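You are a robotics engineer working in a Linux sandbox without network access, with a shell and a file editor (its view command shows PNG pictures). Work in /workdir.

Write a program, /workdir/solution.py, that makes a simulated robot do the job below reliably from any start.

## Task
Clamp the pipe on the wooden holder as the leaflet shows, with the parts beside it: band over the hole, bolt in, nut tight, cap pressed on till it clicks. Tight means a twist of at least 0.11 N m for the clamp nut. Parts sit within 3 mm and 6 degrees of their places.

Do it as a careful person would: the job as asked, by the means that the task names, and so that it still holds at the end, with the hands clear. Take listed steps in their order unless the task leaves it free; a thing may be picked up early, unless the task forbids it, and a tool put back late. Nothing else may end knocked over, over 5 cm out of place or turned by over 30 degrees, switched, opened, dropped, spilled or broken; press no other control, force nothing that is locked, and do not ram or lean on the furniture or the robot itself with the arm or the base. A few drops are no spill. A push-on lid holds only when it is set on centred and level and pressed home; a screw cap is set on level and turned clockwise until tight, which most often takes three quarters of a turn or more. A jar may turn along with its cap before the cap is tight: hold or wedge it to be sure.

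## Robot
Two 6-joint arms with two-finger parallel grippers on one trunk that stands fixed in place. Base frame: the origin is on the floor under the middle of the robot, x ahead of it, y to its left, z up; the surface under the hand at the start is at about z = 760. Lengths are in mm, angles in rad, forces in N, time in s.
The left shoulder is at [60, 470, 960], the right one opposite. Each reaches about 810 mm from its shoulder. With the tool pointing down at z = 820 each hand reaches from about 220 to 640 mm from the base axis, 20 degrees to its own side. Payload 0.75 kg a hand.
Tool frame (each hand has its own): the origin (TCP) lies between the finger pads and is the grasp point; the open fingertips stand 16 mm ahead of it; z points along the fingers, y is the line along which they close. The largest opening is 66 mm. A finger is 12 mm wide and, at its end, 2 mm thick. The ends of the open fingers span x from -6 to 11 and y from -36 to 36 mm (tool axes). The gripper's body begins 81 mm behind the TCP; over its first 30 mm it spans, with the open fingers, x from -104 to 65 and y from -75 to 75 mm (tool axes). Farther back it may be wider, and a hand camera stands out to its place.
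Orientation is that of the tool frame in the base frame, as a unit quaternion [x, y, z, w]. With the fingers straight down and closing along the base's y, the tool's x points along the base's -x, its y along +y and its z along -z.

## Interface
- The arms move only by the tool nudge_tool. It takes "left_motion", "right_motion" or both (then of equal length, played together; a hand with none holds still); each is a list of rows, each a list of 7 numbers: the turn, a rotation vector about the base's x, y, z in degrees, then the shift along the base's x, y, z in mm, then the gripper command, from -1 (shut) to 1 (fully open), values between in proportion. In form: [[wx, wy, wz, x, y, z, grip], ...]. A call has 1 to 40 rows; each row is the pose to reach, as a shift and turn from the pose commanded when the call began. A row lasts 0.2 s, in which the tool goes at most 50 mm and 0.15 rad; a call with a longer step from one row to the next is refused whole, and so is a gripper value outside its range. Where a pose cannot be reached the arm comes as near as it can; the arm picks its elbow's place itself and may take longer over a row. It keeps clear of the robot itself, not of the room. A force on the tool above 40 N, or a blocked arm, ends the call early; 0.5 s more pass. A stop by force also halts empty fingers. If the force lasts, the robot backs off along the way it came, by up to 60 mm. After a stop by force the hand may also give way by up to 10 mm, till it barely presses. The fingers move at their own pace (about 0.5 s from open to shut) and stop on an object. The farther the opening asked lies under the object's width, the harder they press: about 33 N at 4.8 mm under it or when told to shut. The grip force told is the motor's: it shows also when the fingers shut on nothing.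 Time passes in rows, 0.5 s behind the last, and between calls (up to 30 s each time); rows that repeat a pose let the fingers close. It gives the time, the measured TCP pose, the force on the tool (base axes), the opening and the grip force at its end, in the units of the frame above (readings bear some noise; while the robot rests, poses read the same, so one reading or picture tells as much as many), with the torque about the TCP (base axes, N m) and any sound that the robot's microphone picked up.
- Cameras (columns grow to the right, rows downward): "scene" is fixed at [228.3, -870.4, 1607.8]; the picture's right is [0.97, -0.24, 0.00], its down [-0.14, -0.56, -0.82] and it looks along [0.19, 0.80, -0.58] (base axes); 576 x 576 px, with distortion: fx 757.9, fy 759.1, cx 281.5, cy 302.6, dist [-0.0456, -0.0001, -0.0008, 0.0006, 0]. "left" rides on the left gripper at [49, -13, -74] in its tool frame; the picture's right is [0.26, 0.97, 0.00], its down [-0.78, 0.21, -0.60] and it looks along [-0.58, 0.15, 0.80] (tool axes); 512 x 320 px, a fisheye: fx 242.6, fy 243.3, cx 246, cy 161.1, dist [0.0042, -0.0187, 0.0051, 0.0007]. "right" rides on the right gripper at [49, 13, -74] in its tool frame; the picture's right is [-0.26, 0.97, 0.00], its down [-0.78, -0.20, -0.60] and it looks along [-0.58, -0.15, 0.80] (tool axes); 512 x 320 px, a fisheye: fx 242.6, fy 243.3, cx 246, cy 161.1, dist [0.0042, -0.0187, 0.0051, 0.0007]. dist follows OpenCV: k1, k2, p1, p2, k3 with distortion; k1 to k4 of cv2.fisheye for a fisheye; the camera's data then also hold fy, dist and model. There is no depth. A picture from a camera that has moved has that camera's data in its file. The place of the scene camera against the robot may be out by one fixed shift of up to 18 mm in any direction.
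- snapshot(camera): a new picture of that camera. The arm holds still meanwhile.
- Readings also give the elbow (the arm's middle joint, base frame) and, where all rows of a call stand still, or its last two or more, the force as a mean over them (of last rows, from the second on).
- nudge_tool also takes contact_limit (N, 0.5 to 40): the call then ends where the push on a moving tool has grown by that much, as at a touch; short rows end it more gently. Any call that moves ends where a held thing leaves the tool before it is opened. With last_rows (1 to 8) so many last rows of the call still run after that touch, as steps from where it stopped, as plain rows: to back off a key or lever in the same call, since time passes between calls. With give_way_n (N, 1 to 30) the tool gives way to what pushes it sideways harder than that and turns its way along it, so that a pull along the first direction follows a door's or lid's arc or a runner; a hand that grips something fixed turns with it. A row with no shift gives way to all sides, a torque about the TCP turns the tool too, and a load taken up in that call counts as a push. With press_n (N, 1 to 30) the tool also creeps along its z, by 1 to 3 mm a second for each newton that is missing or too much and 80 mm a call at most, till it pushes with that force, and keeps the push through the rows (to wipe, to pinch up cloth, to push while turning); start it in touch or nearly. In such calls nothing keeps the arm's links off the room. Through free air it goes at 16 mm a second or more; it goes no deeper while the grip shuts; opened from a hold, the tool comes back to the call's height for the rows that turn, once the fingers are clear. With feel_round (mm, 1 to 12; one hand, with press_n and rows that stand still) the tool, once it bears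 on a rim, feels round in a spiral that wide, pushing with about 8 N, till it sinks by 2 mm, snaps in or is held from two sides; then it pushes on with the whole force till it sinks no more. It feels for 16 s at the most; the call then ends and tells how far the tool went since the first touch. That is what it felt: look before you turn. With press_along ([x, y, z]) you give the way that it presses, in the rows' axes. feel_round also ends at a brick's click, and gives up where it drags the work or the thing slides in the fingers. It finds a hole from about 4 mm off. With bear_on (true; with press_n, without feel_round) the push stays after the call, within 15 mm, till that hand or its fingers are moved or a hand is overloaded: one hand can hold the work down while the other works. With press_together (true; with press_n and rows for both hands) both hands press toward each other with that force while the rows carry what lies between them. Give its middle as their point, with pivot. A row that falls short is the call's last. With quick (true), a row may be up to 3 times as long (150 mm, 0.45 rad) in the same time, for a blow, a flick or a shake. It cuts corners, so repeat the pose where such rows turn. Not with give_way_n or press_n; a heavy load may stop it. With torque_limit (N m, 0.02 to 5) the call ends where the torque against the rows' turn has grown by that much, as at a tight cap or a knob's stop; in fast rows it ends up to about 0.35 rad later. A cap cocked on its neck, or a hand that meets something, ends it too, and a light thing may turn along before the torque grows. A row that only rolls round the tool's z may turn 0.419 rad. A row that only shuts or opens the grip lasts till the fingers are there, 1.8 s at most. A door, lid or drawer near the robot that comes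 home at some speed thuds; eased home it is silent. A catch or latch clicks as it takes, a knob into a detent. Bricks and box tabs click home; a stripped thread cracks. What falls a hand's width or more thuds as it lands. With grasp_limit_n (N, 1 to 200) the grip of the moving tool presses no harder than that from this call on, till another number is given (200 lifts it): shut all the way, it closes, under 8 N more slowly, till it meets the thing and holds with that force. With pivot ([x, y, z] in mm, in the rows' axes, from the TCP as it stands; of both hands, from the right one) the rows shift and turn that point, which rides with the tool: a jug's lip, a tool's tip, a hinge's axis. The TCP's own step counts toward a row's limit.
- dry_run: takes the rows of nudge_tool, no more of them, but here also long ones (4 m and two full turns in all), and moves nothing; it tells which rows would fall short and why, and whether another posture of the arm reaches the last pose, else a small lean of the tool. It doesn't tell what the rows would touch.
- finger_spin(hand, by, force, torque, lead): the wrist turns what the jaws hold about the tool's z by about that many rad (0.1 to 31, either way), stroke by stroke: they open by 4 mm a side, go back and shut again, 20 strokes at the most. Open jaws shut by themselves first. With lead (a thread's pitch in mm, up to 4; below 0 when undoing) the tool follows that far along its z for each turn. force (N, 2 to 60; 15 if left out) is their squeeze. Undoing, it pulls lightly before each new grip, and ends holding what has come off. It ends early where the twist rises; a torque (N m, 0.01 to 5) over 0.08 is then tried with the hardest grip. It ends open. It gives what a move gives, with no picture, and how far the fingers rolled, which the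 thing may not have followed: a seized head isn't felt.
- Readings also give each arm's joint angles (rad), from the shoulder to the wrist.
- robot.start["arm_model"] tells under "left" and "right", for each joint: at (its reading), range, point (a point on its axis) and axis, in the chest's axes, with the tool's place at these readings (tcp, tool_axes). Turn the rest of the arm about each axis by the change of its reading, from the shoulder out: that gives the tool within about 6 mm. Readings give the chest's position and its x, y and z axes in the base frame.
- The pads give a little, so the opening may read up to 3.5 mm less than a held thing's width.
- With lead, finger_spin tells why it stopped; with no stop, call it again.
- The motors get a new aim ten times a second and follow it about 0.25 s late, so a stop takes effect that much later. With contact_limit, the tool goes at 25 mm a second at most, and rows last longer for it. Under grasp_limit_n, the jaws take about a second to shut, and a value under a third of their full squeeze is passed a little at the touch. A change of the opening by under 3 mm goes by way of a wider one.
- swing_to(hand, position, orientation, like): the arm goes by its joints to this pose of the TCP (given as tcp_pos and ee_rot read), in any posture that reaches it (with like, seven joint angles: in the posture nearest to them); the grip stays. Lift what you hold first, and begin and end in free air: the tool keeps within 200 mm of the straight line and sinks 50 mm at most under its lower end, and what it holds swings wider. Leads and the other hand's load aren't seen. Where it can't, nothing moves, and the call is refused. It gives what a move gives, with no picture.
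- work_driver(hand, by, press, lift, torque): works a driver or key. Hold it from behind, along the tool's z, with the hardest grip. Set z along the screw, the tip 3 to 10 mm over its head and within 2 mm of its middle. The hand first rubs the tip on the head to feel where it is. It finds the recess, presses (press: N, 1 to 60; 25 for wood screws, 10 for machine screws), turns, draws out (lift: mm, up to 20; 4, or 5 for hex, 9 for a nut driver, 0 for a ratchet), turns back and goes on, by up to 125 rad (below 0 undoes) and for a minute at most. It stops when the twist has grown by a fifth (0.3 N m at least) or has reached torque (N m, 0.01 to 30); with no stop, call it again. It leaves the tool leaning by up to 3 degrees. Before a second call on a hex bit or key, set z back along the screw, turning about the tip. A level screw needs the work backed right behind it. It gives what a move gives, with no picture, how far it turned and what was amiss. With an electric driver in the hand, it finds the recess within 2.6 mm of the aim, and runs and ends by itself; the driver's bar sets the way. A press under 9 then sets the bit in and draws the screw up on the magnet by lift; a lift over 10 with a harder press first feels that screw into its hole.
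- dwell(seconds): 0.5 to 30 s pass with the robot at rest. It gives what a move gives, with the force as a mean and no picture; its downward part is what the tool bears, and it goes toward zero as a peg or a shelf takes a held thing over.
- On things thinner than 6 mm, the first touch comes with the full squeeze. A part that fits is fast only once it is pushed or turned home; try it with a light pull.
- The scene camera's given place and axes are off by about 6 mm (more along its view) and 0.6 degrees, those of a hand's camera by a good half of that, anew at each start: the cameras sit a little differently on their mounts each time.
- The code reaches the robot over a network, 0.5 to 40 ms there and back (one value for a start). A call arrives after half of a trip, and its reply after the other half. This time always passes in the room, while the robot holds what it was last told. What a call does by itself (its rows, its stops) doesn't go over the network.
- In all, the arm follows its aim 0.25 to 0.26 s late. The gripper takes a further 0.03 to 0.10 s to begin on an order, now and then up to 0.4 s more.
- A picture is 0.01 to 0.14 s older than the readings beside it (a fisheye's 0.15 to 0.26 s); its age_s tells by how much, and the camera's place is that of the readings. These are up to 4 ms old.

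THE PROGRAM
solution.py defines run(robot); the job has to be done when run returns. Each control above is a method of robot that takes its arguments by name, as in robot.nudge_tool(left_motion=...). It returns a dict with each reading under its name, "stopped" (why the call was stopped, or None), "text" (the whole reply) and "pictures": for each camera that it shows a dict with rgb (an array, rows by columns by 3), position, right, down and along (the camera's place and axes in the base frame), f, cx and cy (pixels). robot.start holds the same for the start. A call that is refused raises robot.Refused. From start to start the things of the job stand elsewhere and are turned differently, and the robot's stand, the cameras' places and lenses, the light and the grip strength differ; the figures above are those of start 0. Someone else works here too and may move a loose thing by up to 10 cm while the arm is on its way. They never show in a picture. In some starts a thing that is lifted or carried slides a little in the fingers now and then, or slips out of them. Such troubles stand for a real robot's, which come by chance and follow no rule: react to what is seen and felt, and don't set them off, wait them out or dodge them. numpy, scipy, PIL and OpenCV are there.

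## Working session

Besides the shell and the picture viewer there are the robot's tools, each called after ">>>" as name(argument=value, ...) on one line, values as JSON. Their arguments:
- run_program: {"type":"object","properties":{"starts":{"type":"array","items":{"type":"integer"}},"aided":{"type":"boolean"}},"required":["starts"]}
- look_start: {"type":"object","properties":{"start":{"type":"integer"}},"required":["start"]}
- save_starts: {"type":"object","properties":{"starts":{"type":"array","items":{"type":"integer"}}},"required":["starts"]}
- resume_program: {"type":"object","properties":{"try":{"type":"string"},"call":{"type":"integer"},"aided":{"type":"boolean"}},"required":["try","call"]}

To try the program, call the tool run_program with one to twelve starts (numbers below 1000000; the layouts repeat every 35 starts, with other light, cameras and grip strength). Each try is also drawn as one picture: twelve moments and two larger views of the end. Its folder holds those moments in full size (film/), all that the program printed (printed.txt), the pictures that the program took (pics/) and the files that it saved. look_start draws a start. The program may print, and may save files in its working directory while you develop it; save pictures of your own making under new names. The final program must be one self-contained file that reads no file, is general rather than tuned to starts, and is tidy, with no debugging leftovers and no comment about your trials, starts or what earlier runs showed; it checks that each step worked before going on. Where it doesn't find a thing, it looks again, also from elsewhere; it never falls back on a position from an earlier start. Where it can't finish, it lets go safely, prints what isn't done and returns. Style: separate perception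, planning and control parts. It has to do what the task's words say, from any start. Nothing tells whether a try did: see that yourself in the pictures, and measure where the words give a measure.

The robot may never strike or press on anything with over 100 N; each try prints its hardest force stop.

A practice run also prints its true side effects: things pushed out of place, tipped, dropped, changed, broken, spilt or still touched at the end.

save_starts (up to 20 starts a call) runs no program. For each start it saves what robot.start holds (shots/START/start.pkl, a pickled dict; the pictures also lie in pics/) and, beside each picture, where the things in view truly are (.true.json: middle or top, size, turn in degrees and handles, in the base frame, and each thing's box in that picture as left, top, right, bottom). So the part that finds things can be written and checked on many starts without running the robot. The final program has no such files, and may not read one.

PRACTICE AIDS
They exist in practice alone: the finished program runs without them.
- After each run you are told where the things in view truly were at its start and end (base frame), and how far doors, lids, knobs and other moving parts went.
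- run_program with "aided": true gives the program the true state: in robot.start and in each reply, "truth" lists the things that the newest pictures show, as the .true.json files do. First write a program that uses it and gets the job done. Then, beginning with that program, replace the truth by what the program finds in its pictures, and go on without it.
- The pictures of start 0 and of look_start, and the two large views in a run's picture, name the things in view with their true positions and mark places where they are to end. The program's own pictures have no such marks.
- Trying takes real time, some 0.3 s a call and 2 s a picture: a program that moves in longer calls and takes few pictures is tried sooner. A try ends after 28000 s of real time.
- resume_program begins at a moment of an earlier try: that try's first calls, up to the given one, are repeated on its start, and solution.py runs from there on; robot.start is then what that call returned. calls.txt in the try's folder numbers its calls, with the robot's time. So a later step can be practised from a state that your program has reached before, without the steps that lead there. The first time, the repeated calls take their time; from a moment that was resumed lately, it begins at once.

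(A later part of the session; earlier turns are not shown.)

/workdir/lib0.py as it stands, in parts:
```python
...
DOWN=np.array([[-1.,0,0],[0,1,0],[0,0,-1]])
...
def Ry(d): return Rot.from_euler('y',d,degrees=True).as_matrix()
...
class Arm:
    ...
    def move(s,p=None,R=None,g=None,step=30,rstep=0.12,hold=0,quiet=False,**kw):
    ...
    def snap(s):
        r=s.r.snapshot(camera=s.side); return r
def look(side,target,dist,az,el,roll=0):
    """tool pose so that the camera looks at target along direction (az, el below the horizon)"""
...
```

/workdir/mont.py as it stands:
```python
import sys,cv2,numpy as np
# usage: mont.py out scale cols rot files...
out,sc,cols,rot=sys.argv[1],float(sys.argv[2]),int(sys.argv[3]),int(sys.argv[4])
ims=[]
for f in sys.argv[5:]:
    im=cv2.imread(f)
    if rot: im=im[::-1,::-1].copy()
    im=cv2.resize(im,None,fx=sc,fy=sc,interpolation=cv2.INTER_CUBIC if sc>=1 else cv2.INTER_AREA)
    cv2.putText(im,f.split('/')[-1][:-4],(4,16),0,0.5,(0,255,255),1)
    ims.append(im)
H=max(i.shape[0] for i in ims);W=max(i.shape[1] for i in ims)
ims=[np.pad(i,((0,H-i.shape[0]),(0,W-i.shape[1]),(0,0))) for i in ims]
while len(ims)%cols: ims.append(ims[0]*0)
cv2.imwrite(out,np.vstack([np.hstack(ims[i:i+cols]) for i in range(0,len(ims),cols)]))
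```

View /workdir/tmp/a.png

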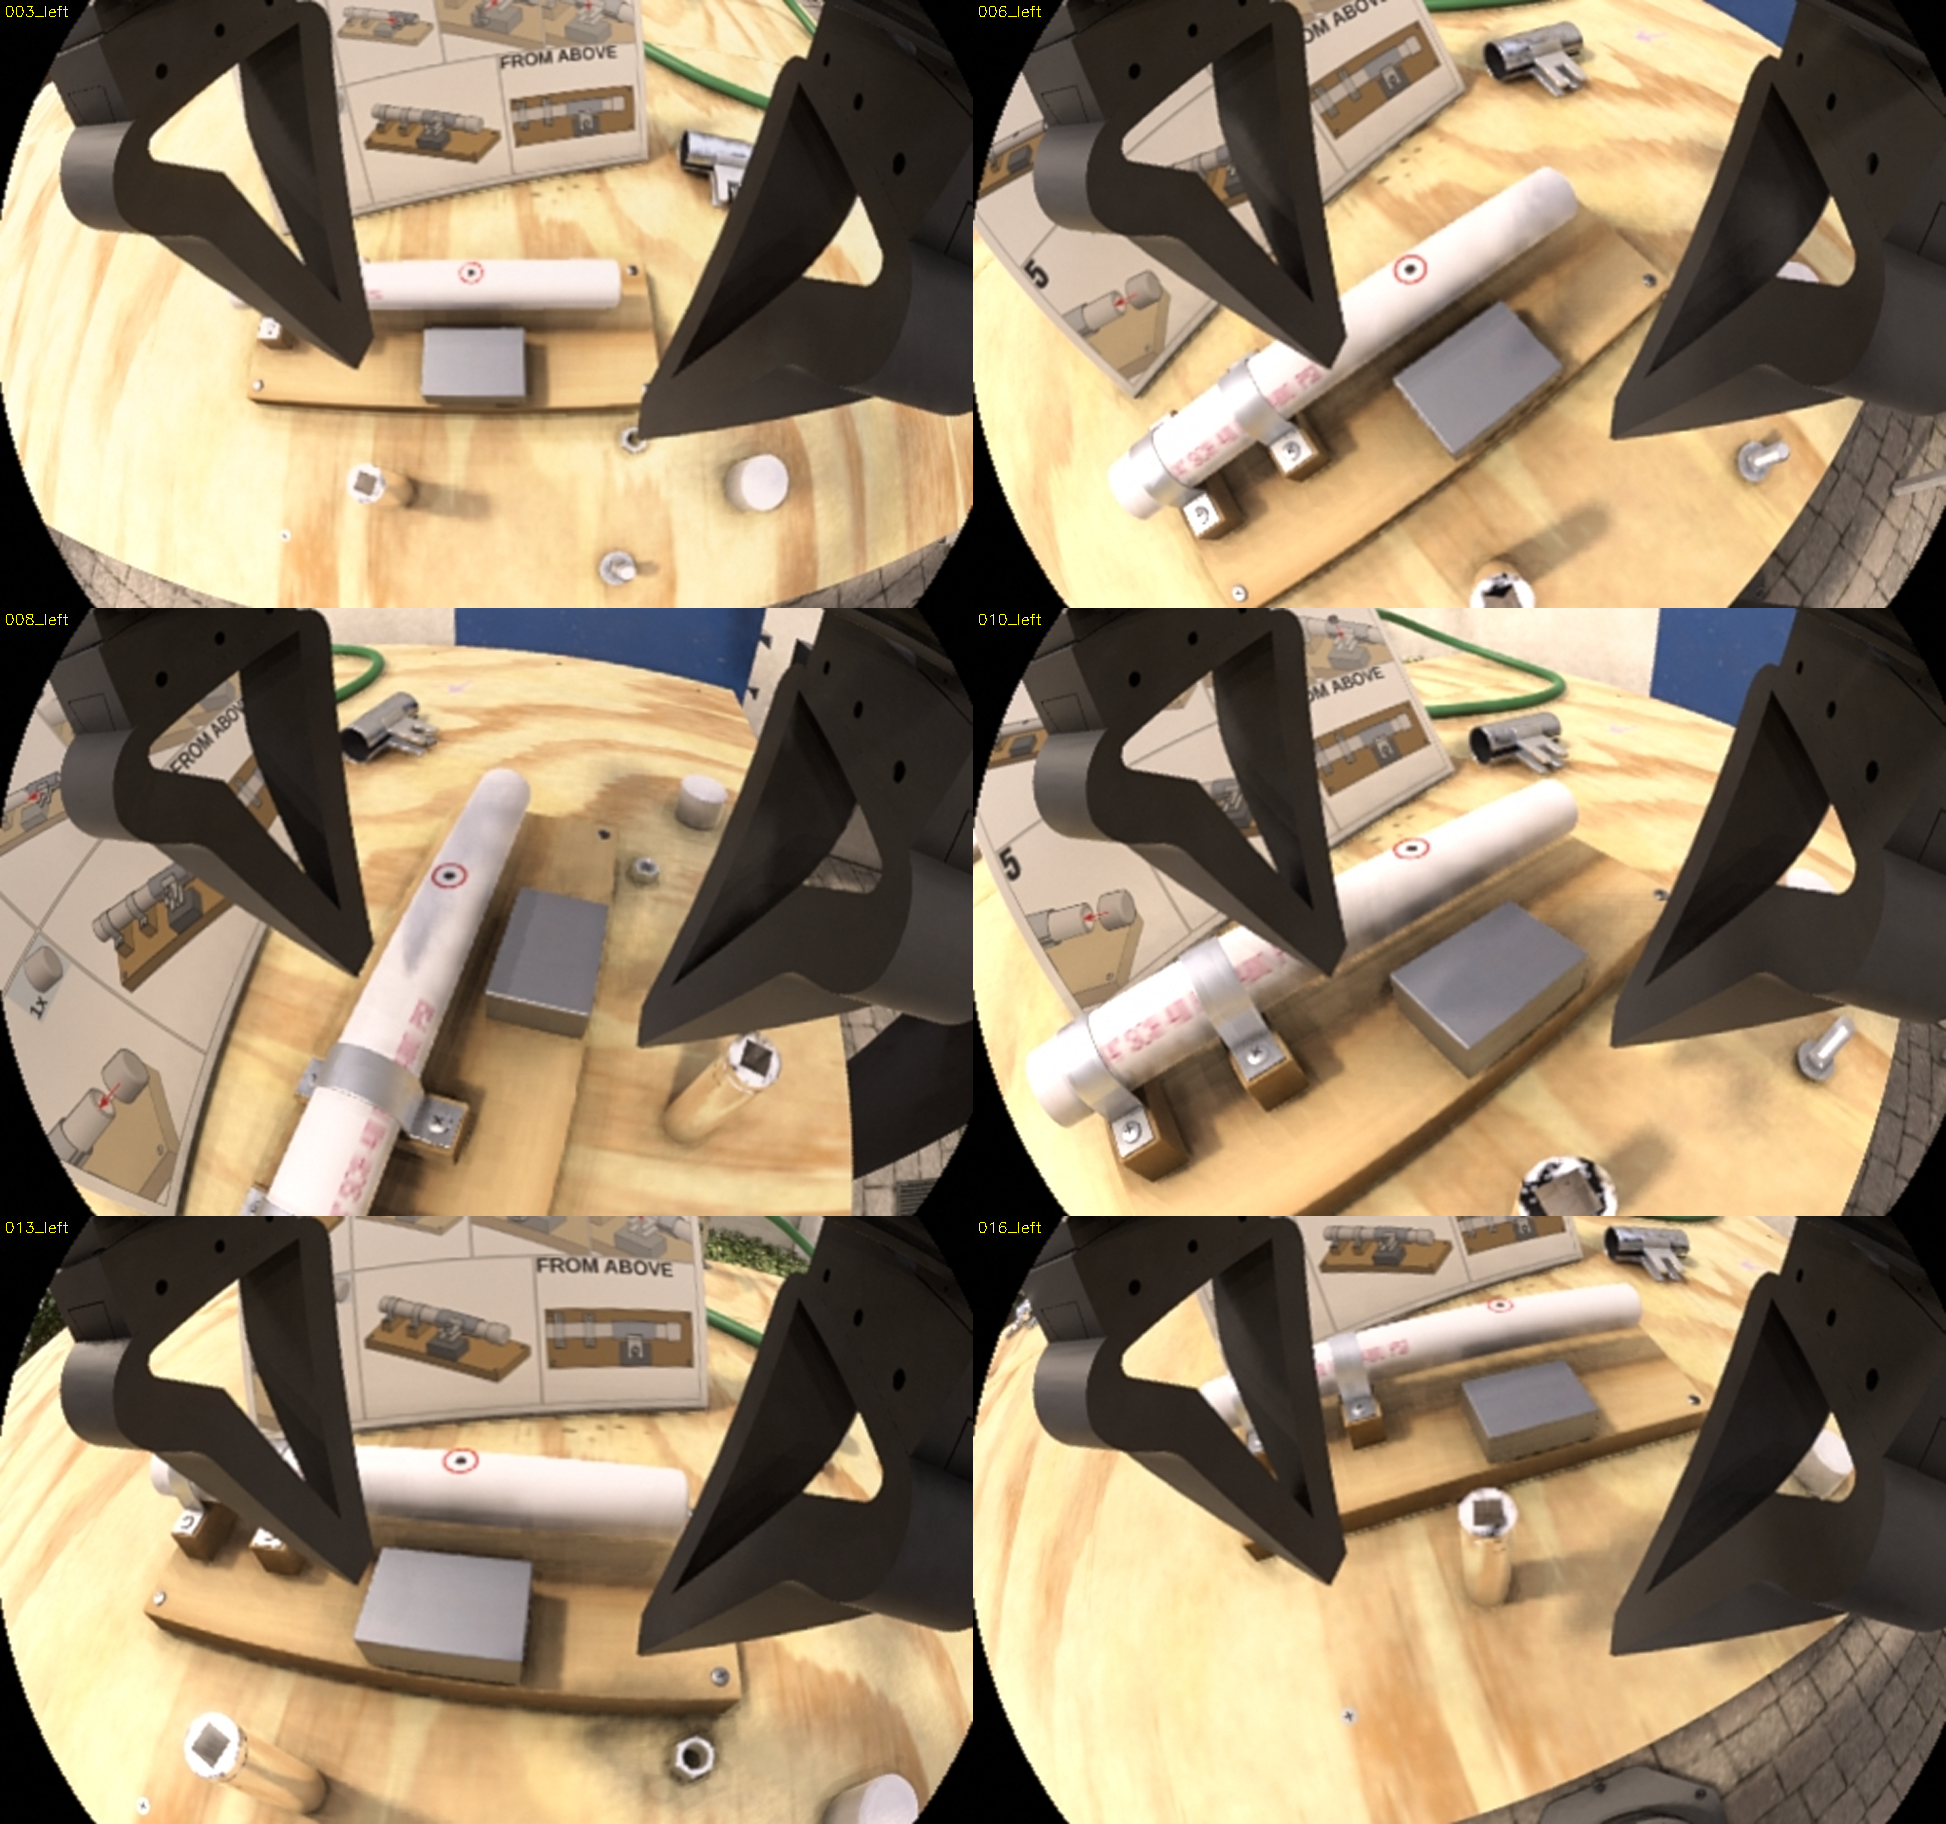

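View /workdir/tmp/b.png

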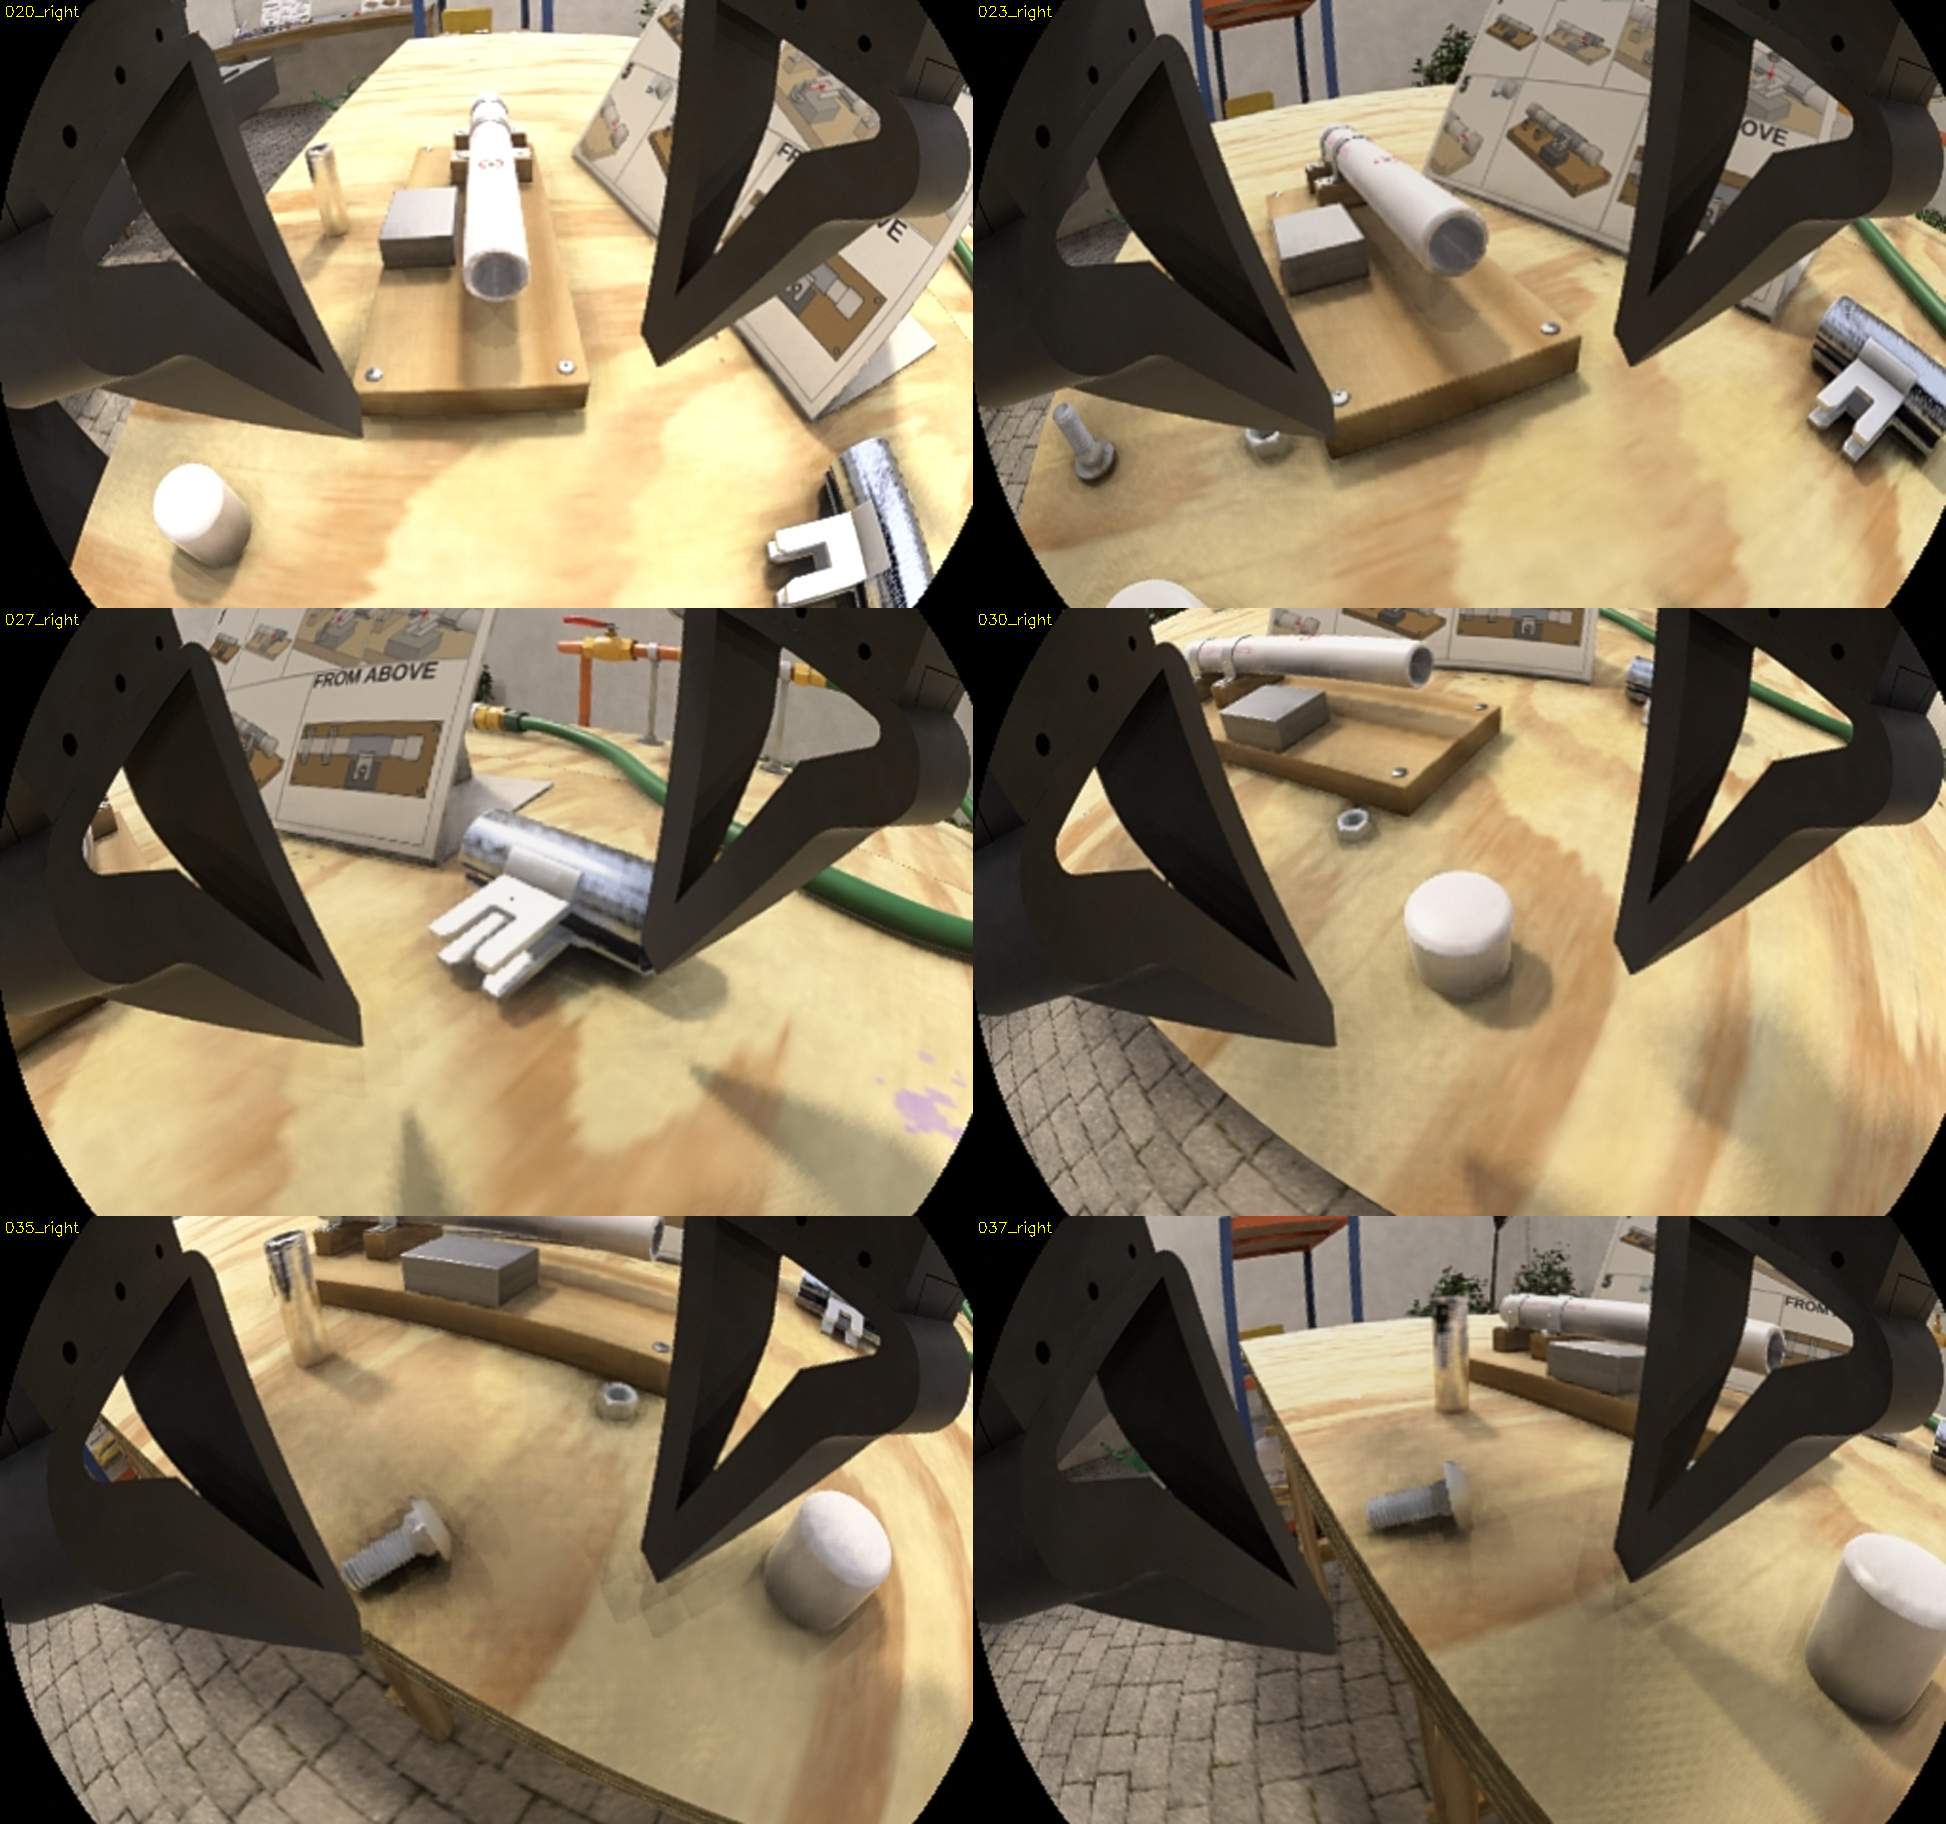

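```bash
cd /workdir; cat > vis0.py <<'EOF'
import numpy as np, cv2, json
from scipy.spatial.transform import Rotation as Rot
np.set_printoptions(precision=2,suppress=True,linewidth=200)
def load(f):
    j=json.load(open(f+'.json')); j['bgr']=cv2.imread(f+'.png')
    C=np.array([j['right'],j['down'],j['along']]).T
    j['R']=Rot.from_matrix(C).as_matrix(); j['p']=np.array(j['position']); return j
def proj(c,X):
    r=np.hypot(X[...,0],X[...,1])+1e-9; t=np.arctan2(r,X[...,2]); k=c['dist']; t2=t*t
    d=t*(1+t2*(k[0]+t2*(k[1]+t2*(k[2]+t2*k[3]))))/r
    return np.stack([c['cx']+c['f']*d*X[...,0],c['cy']+c['fy']*d*X[...,1]],-1)
def rays(c,uv):
    uv=np.asarray(uv,float);x=(uv[...,0]-c['cx'])/c['f'];y=(uv[...,1]-c['cy'])/c['fy'];d=np.hypot(x,y)+1e-12;t=d.copy();k=c['dist']
    for _ in range(8):
        t2=t*t;t=d/(1+t2*(k[0]+t2*(k[1]+t2*(k[2]+t2*k[3]))))
    return np.stack([np.sin(t)*x/d,np.sin(t)*y/d,np.cos(t)],-1)
EOF
cat > tmp/ba.py <<'EOF'
import sys; sys.path.insert(0,'/workdir')
from vis0 import *
from scipy.optimize import least_squares
O={'003_left':((0,0),dict(ring=(470,272),BL=(424,329),BR=(524,328),FR=(525,397),FL=(422,396),sFL=(257,385),sBR=(632,270),sock=(366,483),nut=(633,440),cap=(763,481),bolt=(626,573))),
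'006_left':((973,0),dict(ring=(1410,269),BL=(1393,380),BR=(1503,303),FR=(1562,368),FL=(1454,454),sFR=(1648,280),sFL=(1239,593),t1=(1293,451),t2=(1205,515),bolt=(1781,452))),
'008_left':((0,608),dict(ring=(449,875),BL=(486,988),BR=(522,887),FR=(607,901),FL=(587,1009),sFR=(603,834),t1=(439,1123),sock=(755,1058),nut=(646,866),cap=(703,793))),
'010_left':((973,608),dict(ring=(1411,848),BL=(1391,976),BR=(1513,901),FR=(1586,953),FL=(1469,1049),sFR=(1660,894),t1=(1256,1056),t2=(1131,1132),sock=(1566,1197),bolt=(1846,1026))),
'013_left':((0,1216),dict(ring=(461,1461),BL=(383,1548),BR=(531,1558),FR=(529,1652),FL=(356,1637),sFL=(159,1598),sFR=(720,1676),bFL=(144,1612),bFR=(741,1696),uFR=(737,1724),sock=(210,1745),nut=(693,1757))),
'016_left':((973,1216),dict(ring=(1500,1305),BL=(1462,1381),BR=(1566,1361),FR=(1599,1407),FL=(1484,1433),sFR=(1694,1400),t1=(1358,1408),sock=(1487,1511))),
'020_right':((0,0),dict(ring=(491,163),BL=(457,187),BR=(452,231),FR=(379,232),FL=(396,191),sFR=(373,374),sBR=(565,367),end=(496,274),bBR=(589,382),bFR=(358,393),uBR=(586,408),sock=(318,149),cap=(194,503))),
'023_right':((973,0),dict(ring=(1386,160),BL=(1336,203),BR=(1366,238),FR=(1285,264),FL=(1271,220),sFR=(1340,397),sBR=(1550,328),end=(1455,241),bBR=(1581,336),uBR=(1578,371),bolt=(1062,410))),
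'030_right':((973,608),dict(end=(1421,664),sFR=(1399,773),sBR=(1481,707),bFR=(1411,787),uFR=(1409,813),bBR=(1502,708),nut=(1353,821),cap=(1459,910)))}
O['003_left'][1]['bFL']=(249,397)
K=dict(sock=(406,157,823.5),cap=(399,-59,786.7),nut=(435,17,768.3),bolt=(359,30,790))
cams={k:load('runs/005_start0/pics/'+k) for k in O}
names=sorted({n for k in O for n in O[k][1]})
def px(k,n): o=O[k][0];p=O[k][1][n];return np.array([511-((p[0]-o[0]+.5)/1.9-.5),319-((p[1]-o[1]+.5)/1.9-.5)])
x0=np.r_[np.zeros(6*len(O)),np.tile([500,80,790.],len(names))]
def res(x):
    r=[];P=dict(zip(names,x[6*len(O):].reshape(-1,3)))
    for i,k in enumerate(O):
        c=cams[k];d=x[6*i:6*i+6];R=Rot.from_rotvec(d[:3]).as_matrix()@c['R'];p=c['p']+d[3:]
        for n in O[k][1]: r+=list(proj(c,(P[n]-p)@R)-px(k,n))
        r+=list(d[:3]/0.2)+list(d[3:]/30)
    for n in K: r+=list((P[n]-K[n])*2)
    for a in ['BL','BR','FL']: r.append(5*(P[a][2]-P['FR'][2]))
    for a in ['sFL','sBR']: r.append(5*(P[a][2]-P['sFR'][2]))
    r+=[3*(P['uFR'][2]-760),3*(P['uBR'][2]-760)]
    return np.array(r)
s=least_squares(res,x0,x_scale='jac',loss='soft_l1');x=s.x;print('rms',np.sqrt(np.mean(s.fun**2)))
P=dict(zip(names,x[6*len(O):].reshape(-1,3)))
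u=P['sFL']-P['sFR'];a=np.arctan2(u[1],u[0])-np.pi/2;R=Rot.from_euler('z',a).as_matrix();o=np.r_[P['ring'][:2],760]
print('yaw',np.degrees(a),o)
for n in names: print(n,(P[n]-o)@R)
import pickle;out={}
for i,k in enumerate(O):
    d=x[6*i:6*i+6];c=cams[k];print(k,np.degrees(d[:3]),d[3:])
    out[k]=(R.T@Rot.from_rotvec(d[:3]).as_matrix()@c['R'],R.T@(c['p']+d[3:]-o))
pickle.dump(out,open('tmp/ba.pkl','wb'))
EOF
python3 tmp/ba.py
```

```text
rms 0.8319034037776241
yaw -0.22215835426302502 [517.25 109.69 760.  ]
BL [-22.34  27.79  37.55]
BR [-22.18 -27.97  37.58]
FL [-60.07  26.88  37.53]
FR [-59.5  -28.78  37.55]
bBR [  34.68 -110.14   17.21]
bFL [-62.9  147.23  18.91]
bFR [ -60.73 -109.86   17.03]
bolt [-157.97  -80.34   30.23]
cap [-117.46 -169.16   26.16]
end [ -0.63 -78.83  51.1 ]
nut [-82.08 -93.01   8.16]
ring [ 0.    0.   63.37]
sBR [  25.86 -101.82   18.9 ]
sFL [-53.93 142.58  18.91]
sFR [ -53.93 -101.     18.91]
sock [-111.35   46.95   63.45]
t1 [-21.95  79.28  37.15]
t2 [-22.1  129.42  36.95]
uBR [  35.12 -110.62    0.01]
uFR [ -66.99 -113.96    0.16]
003_left [ 1.09 -1.14 -0.71] [-0.5  -3.32  4.6 ]
006_left [ 1.28 -1.12  0.46] [-3.15 -8.65  8.73]
008_left [ 1.38 -0.08 -0.17] [-1.17 -4.33  7.57]
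010_left [ 0.71 -1.32 -2.11] [-1.36 -0.61  5.04]
013_left [ 1.17 -2.21 -3.07] [-2.49  1.23  1.67]
016_left [ 0.6  -1.39  0.18] [ 1.12 -2.05  6.04]
020_right [-1.1   0.19 -2.06] [-4.07  1.5   8.66]
023_right [-0.34 -0.89  1.33] [2.09 1.34 3.4 ]
030_right [-1.19 -0.73 -1.49] [2.57 5.8  9.14]
```

```bash
cd /workdir
P=runs/005_start0/pics; python3 mont.py tmp/a.png 1.2 2 0 $P/041_right.png $P/043_right.png $P/045_right.png $P/048_right.png; python3 -c "import torch" ; pip list 2>/dev/null | head -50 | tr '\n' ';' | tr -s ' '; free -g
```

```text
               total        used        free      shared  buff/cache   available
Mem:               3           0           3           0           0           3
Swap:              0           0           0Traceback (most recent call last):
  File "<string>", line 1, in <module>
    import torch
ModuleNotFoundError: No module named 'torch'
```

View /workdir/tmp/a.png

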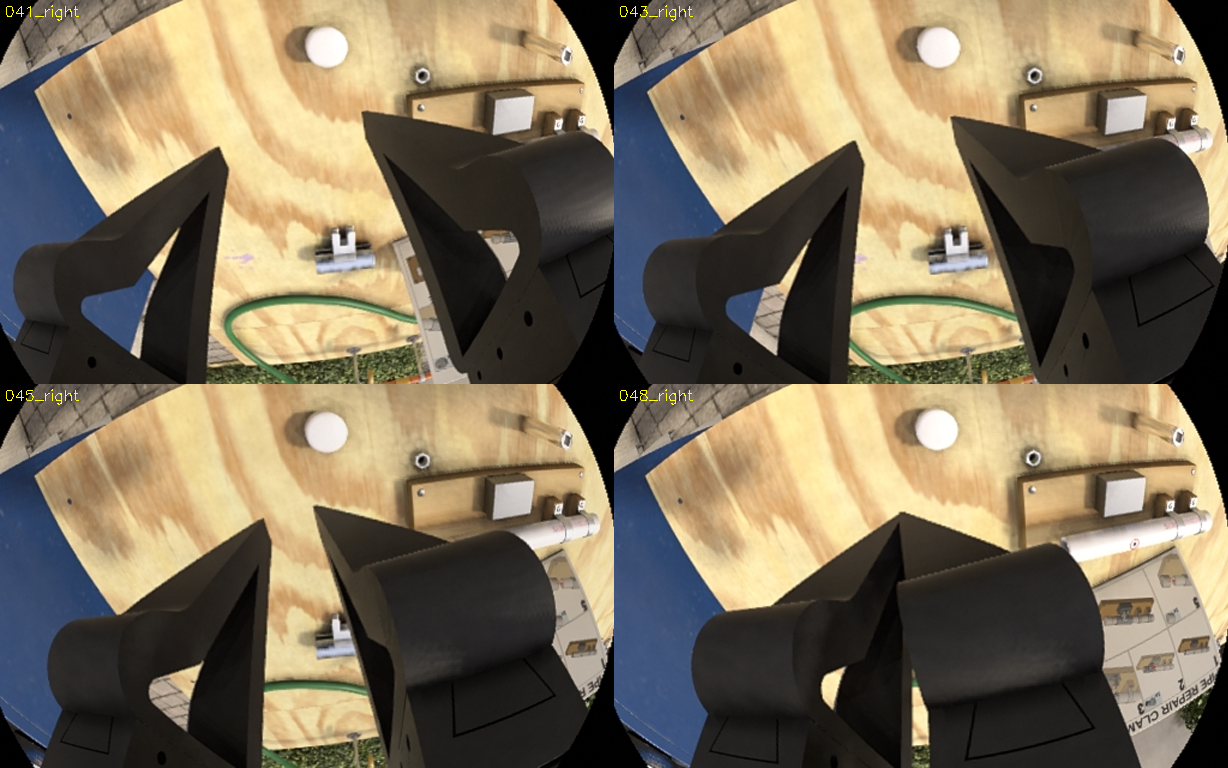

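```bash
cd /workdir; cat > solution.py <<'EOF'
import sys; sys.path.insert(0,'/workdir')
from lib0 import *
def run(robot):
    L=Arm(robot,'left'); R=Arm(robot,'right')
    out=[]
    def v(A,p,Rm):
        A.move(p,Rm,hold=1,quiet=True); r=A.snap(); out.append((A.side,{k:v for k,v in A.last.items() if k!='pictures'},r))
    L.move([300,330,1020],DOWN,quiet=True)
    v(R,[390,-170,980],DOWN)
    v(R,[540,-130,980],Ry(-18)@DOWN)
    R.move([300,-330,1020],DOWN,quiet=True)
    v(L,[390,170,980],DOWN)
    v(L,[500,70,980],Ry(-12)@DOWN)
    pickle.dump(out,open('views.pkl','wb'))
EOF
```

```text
(no output)
```

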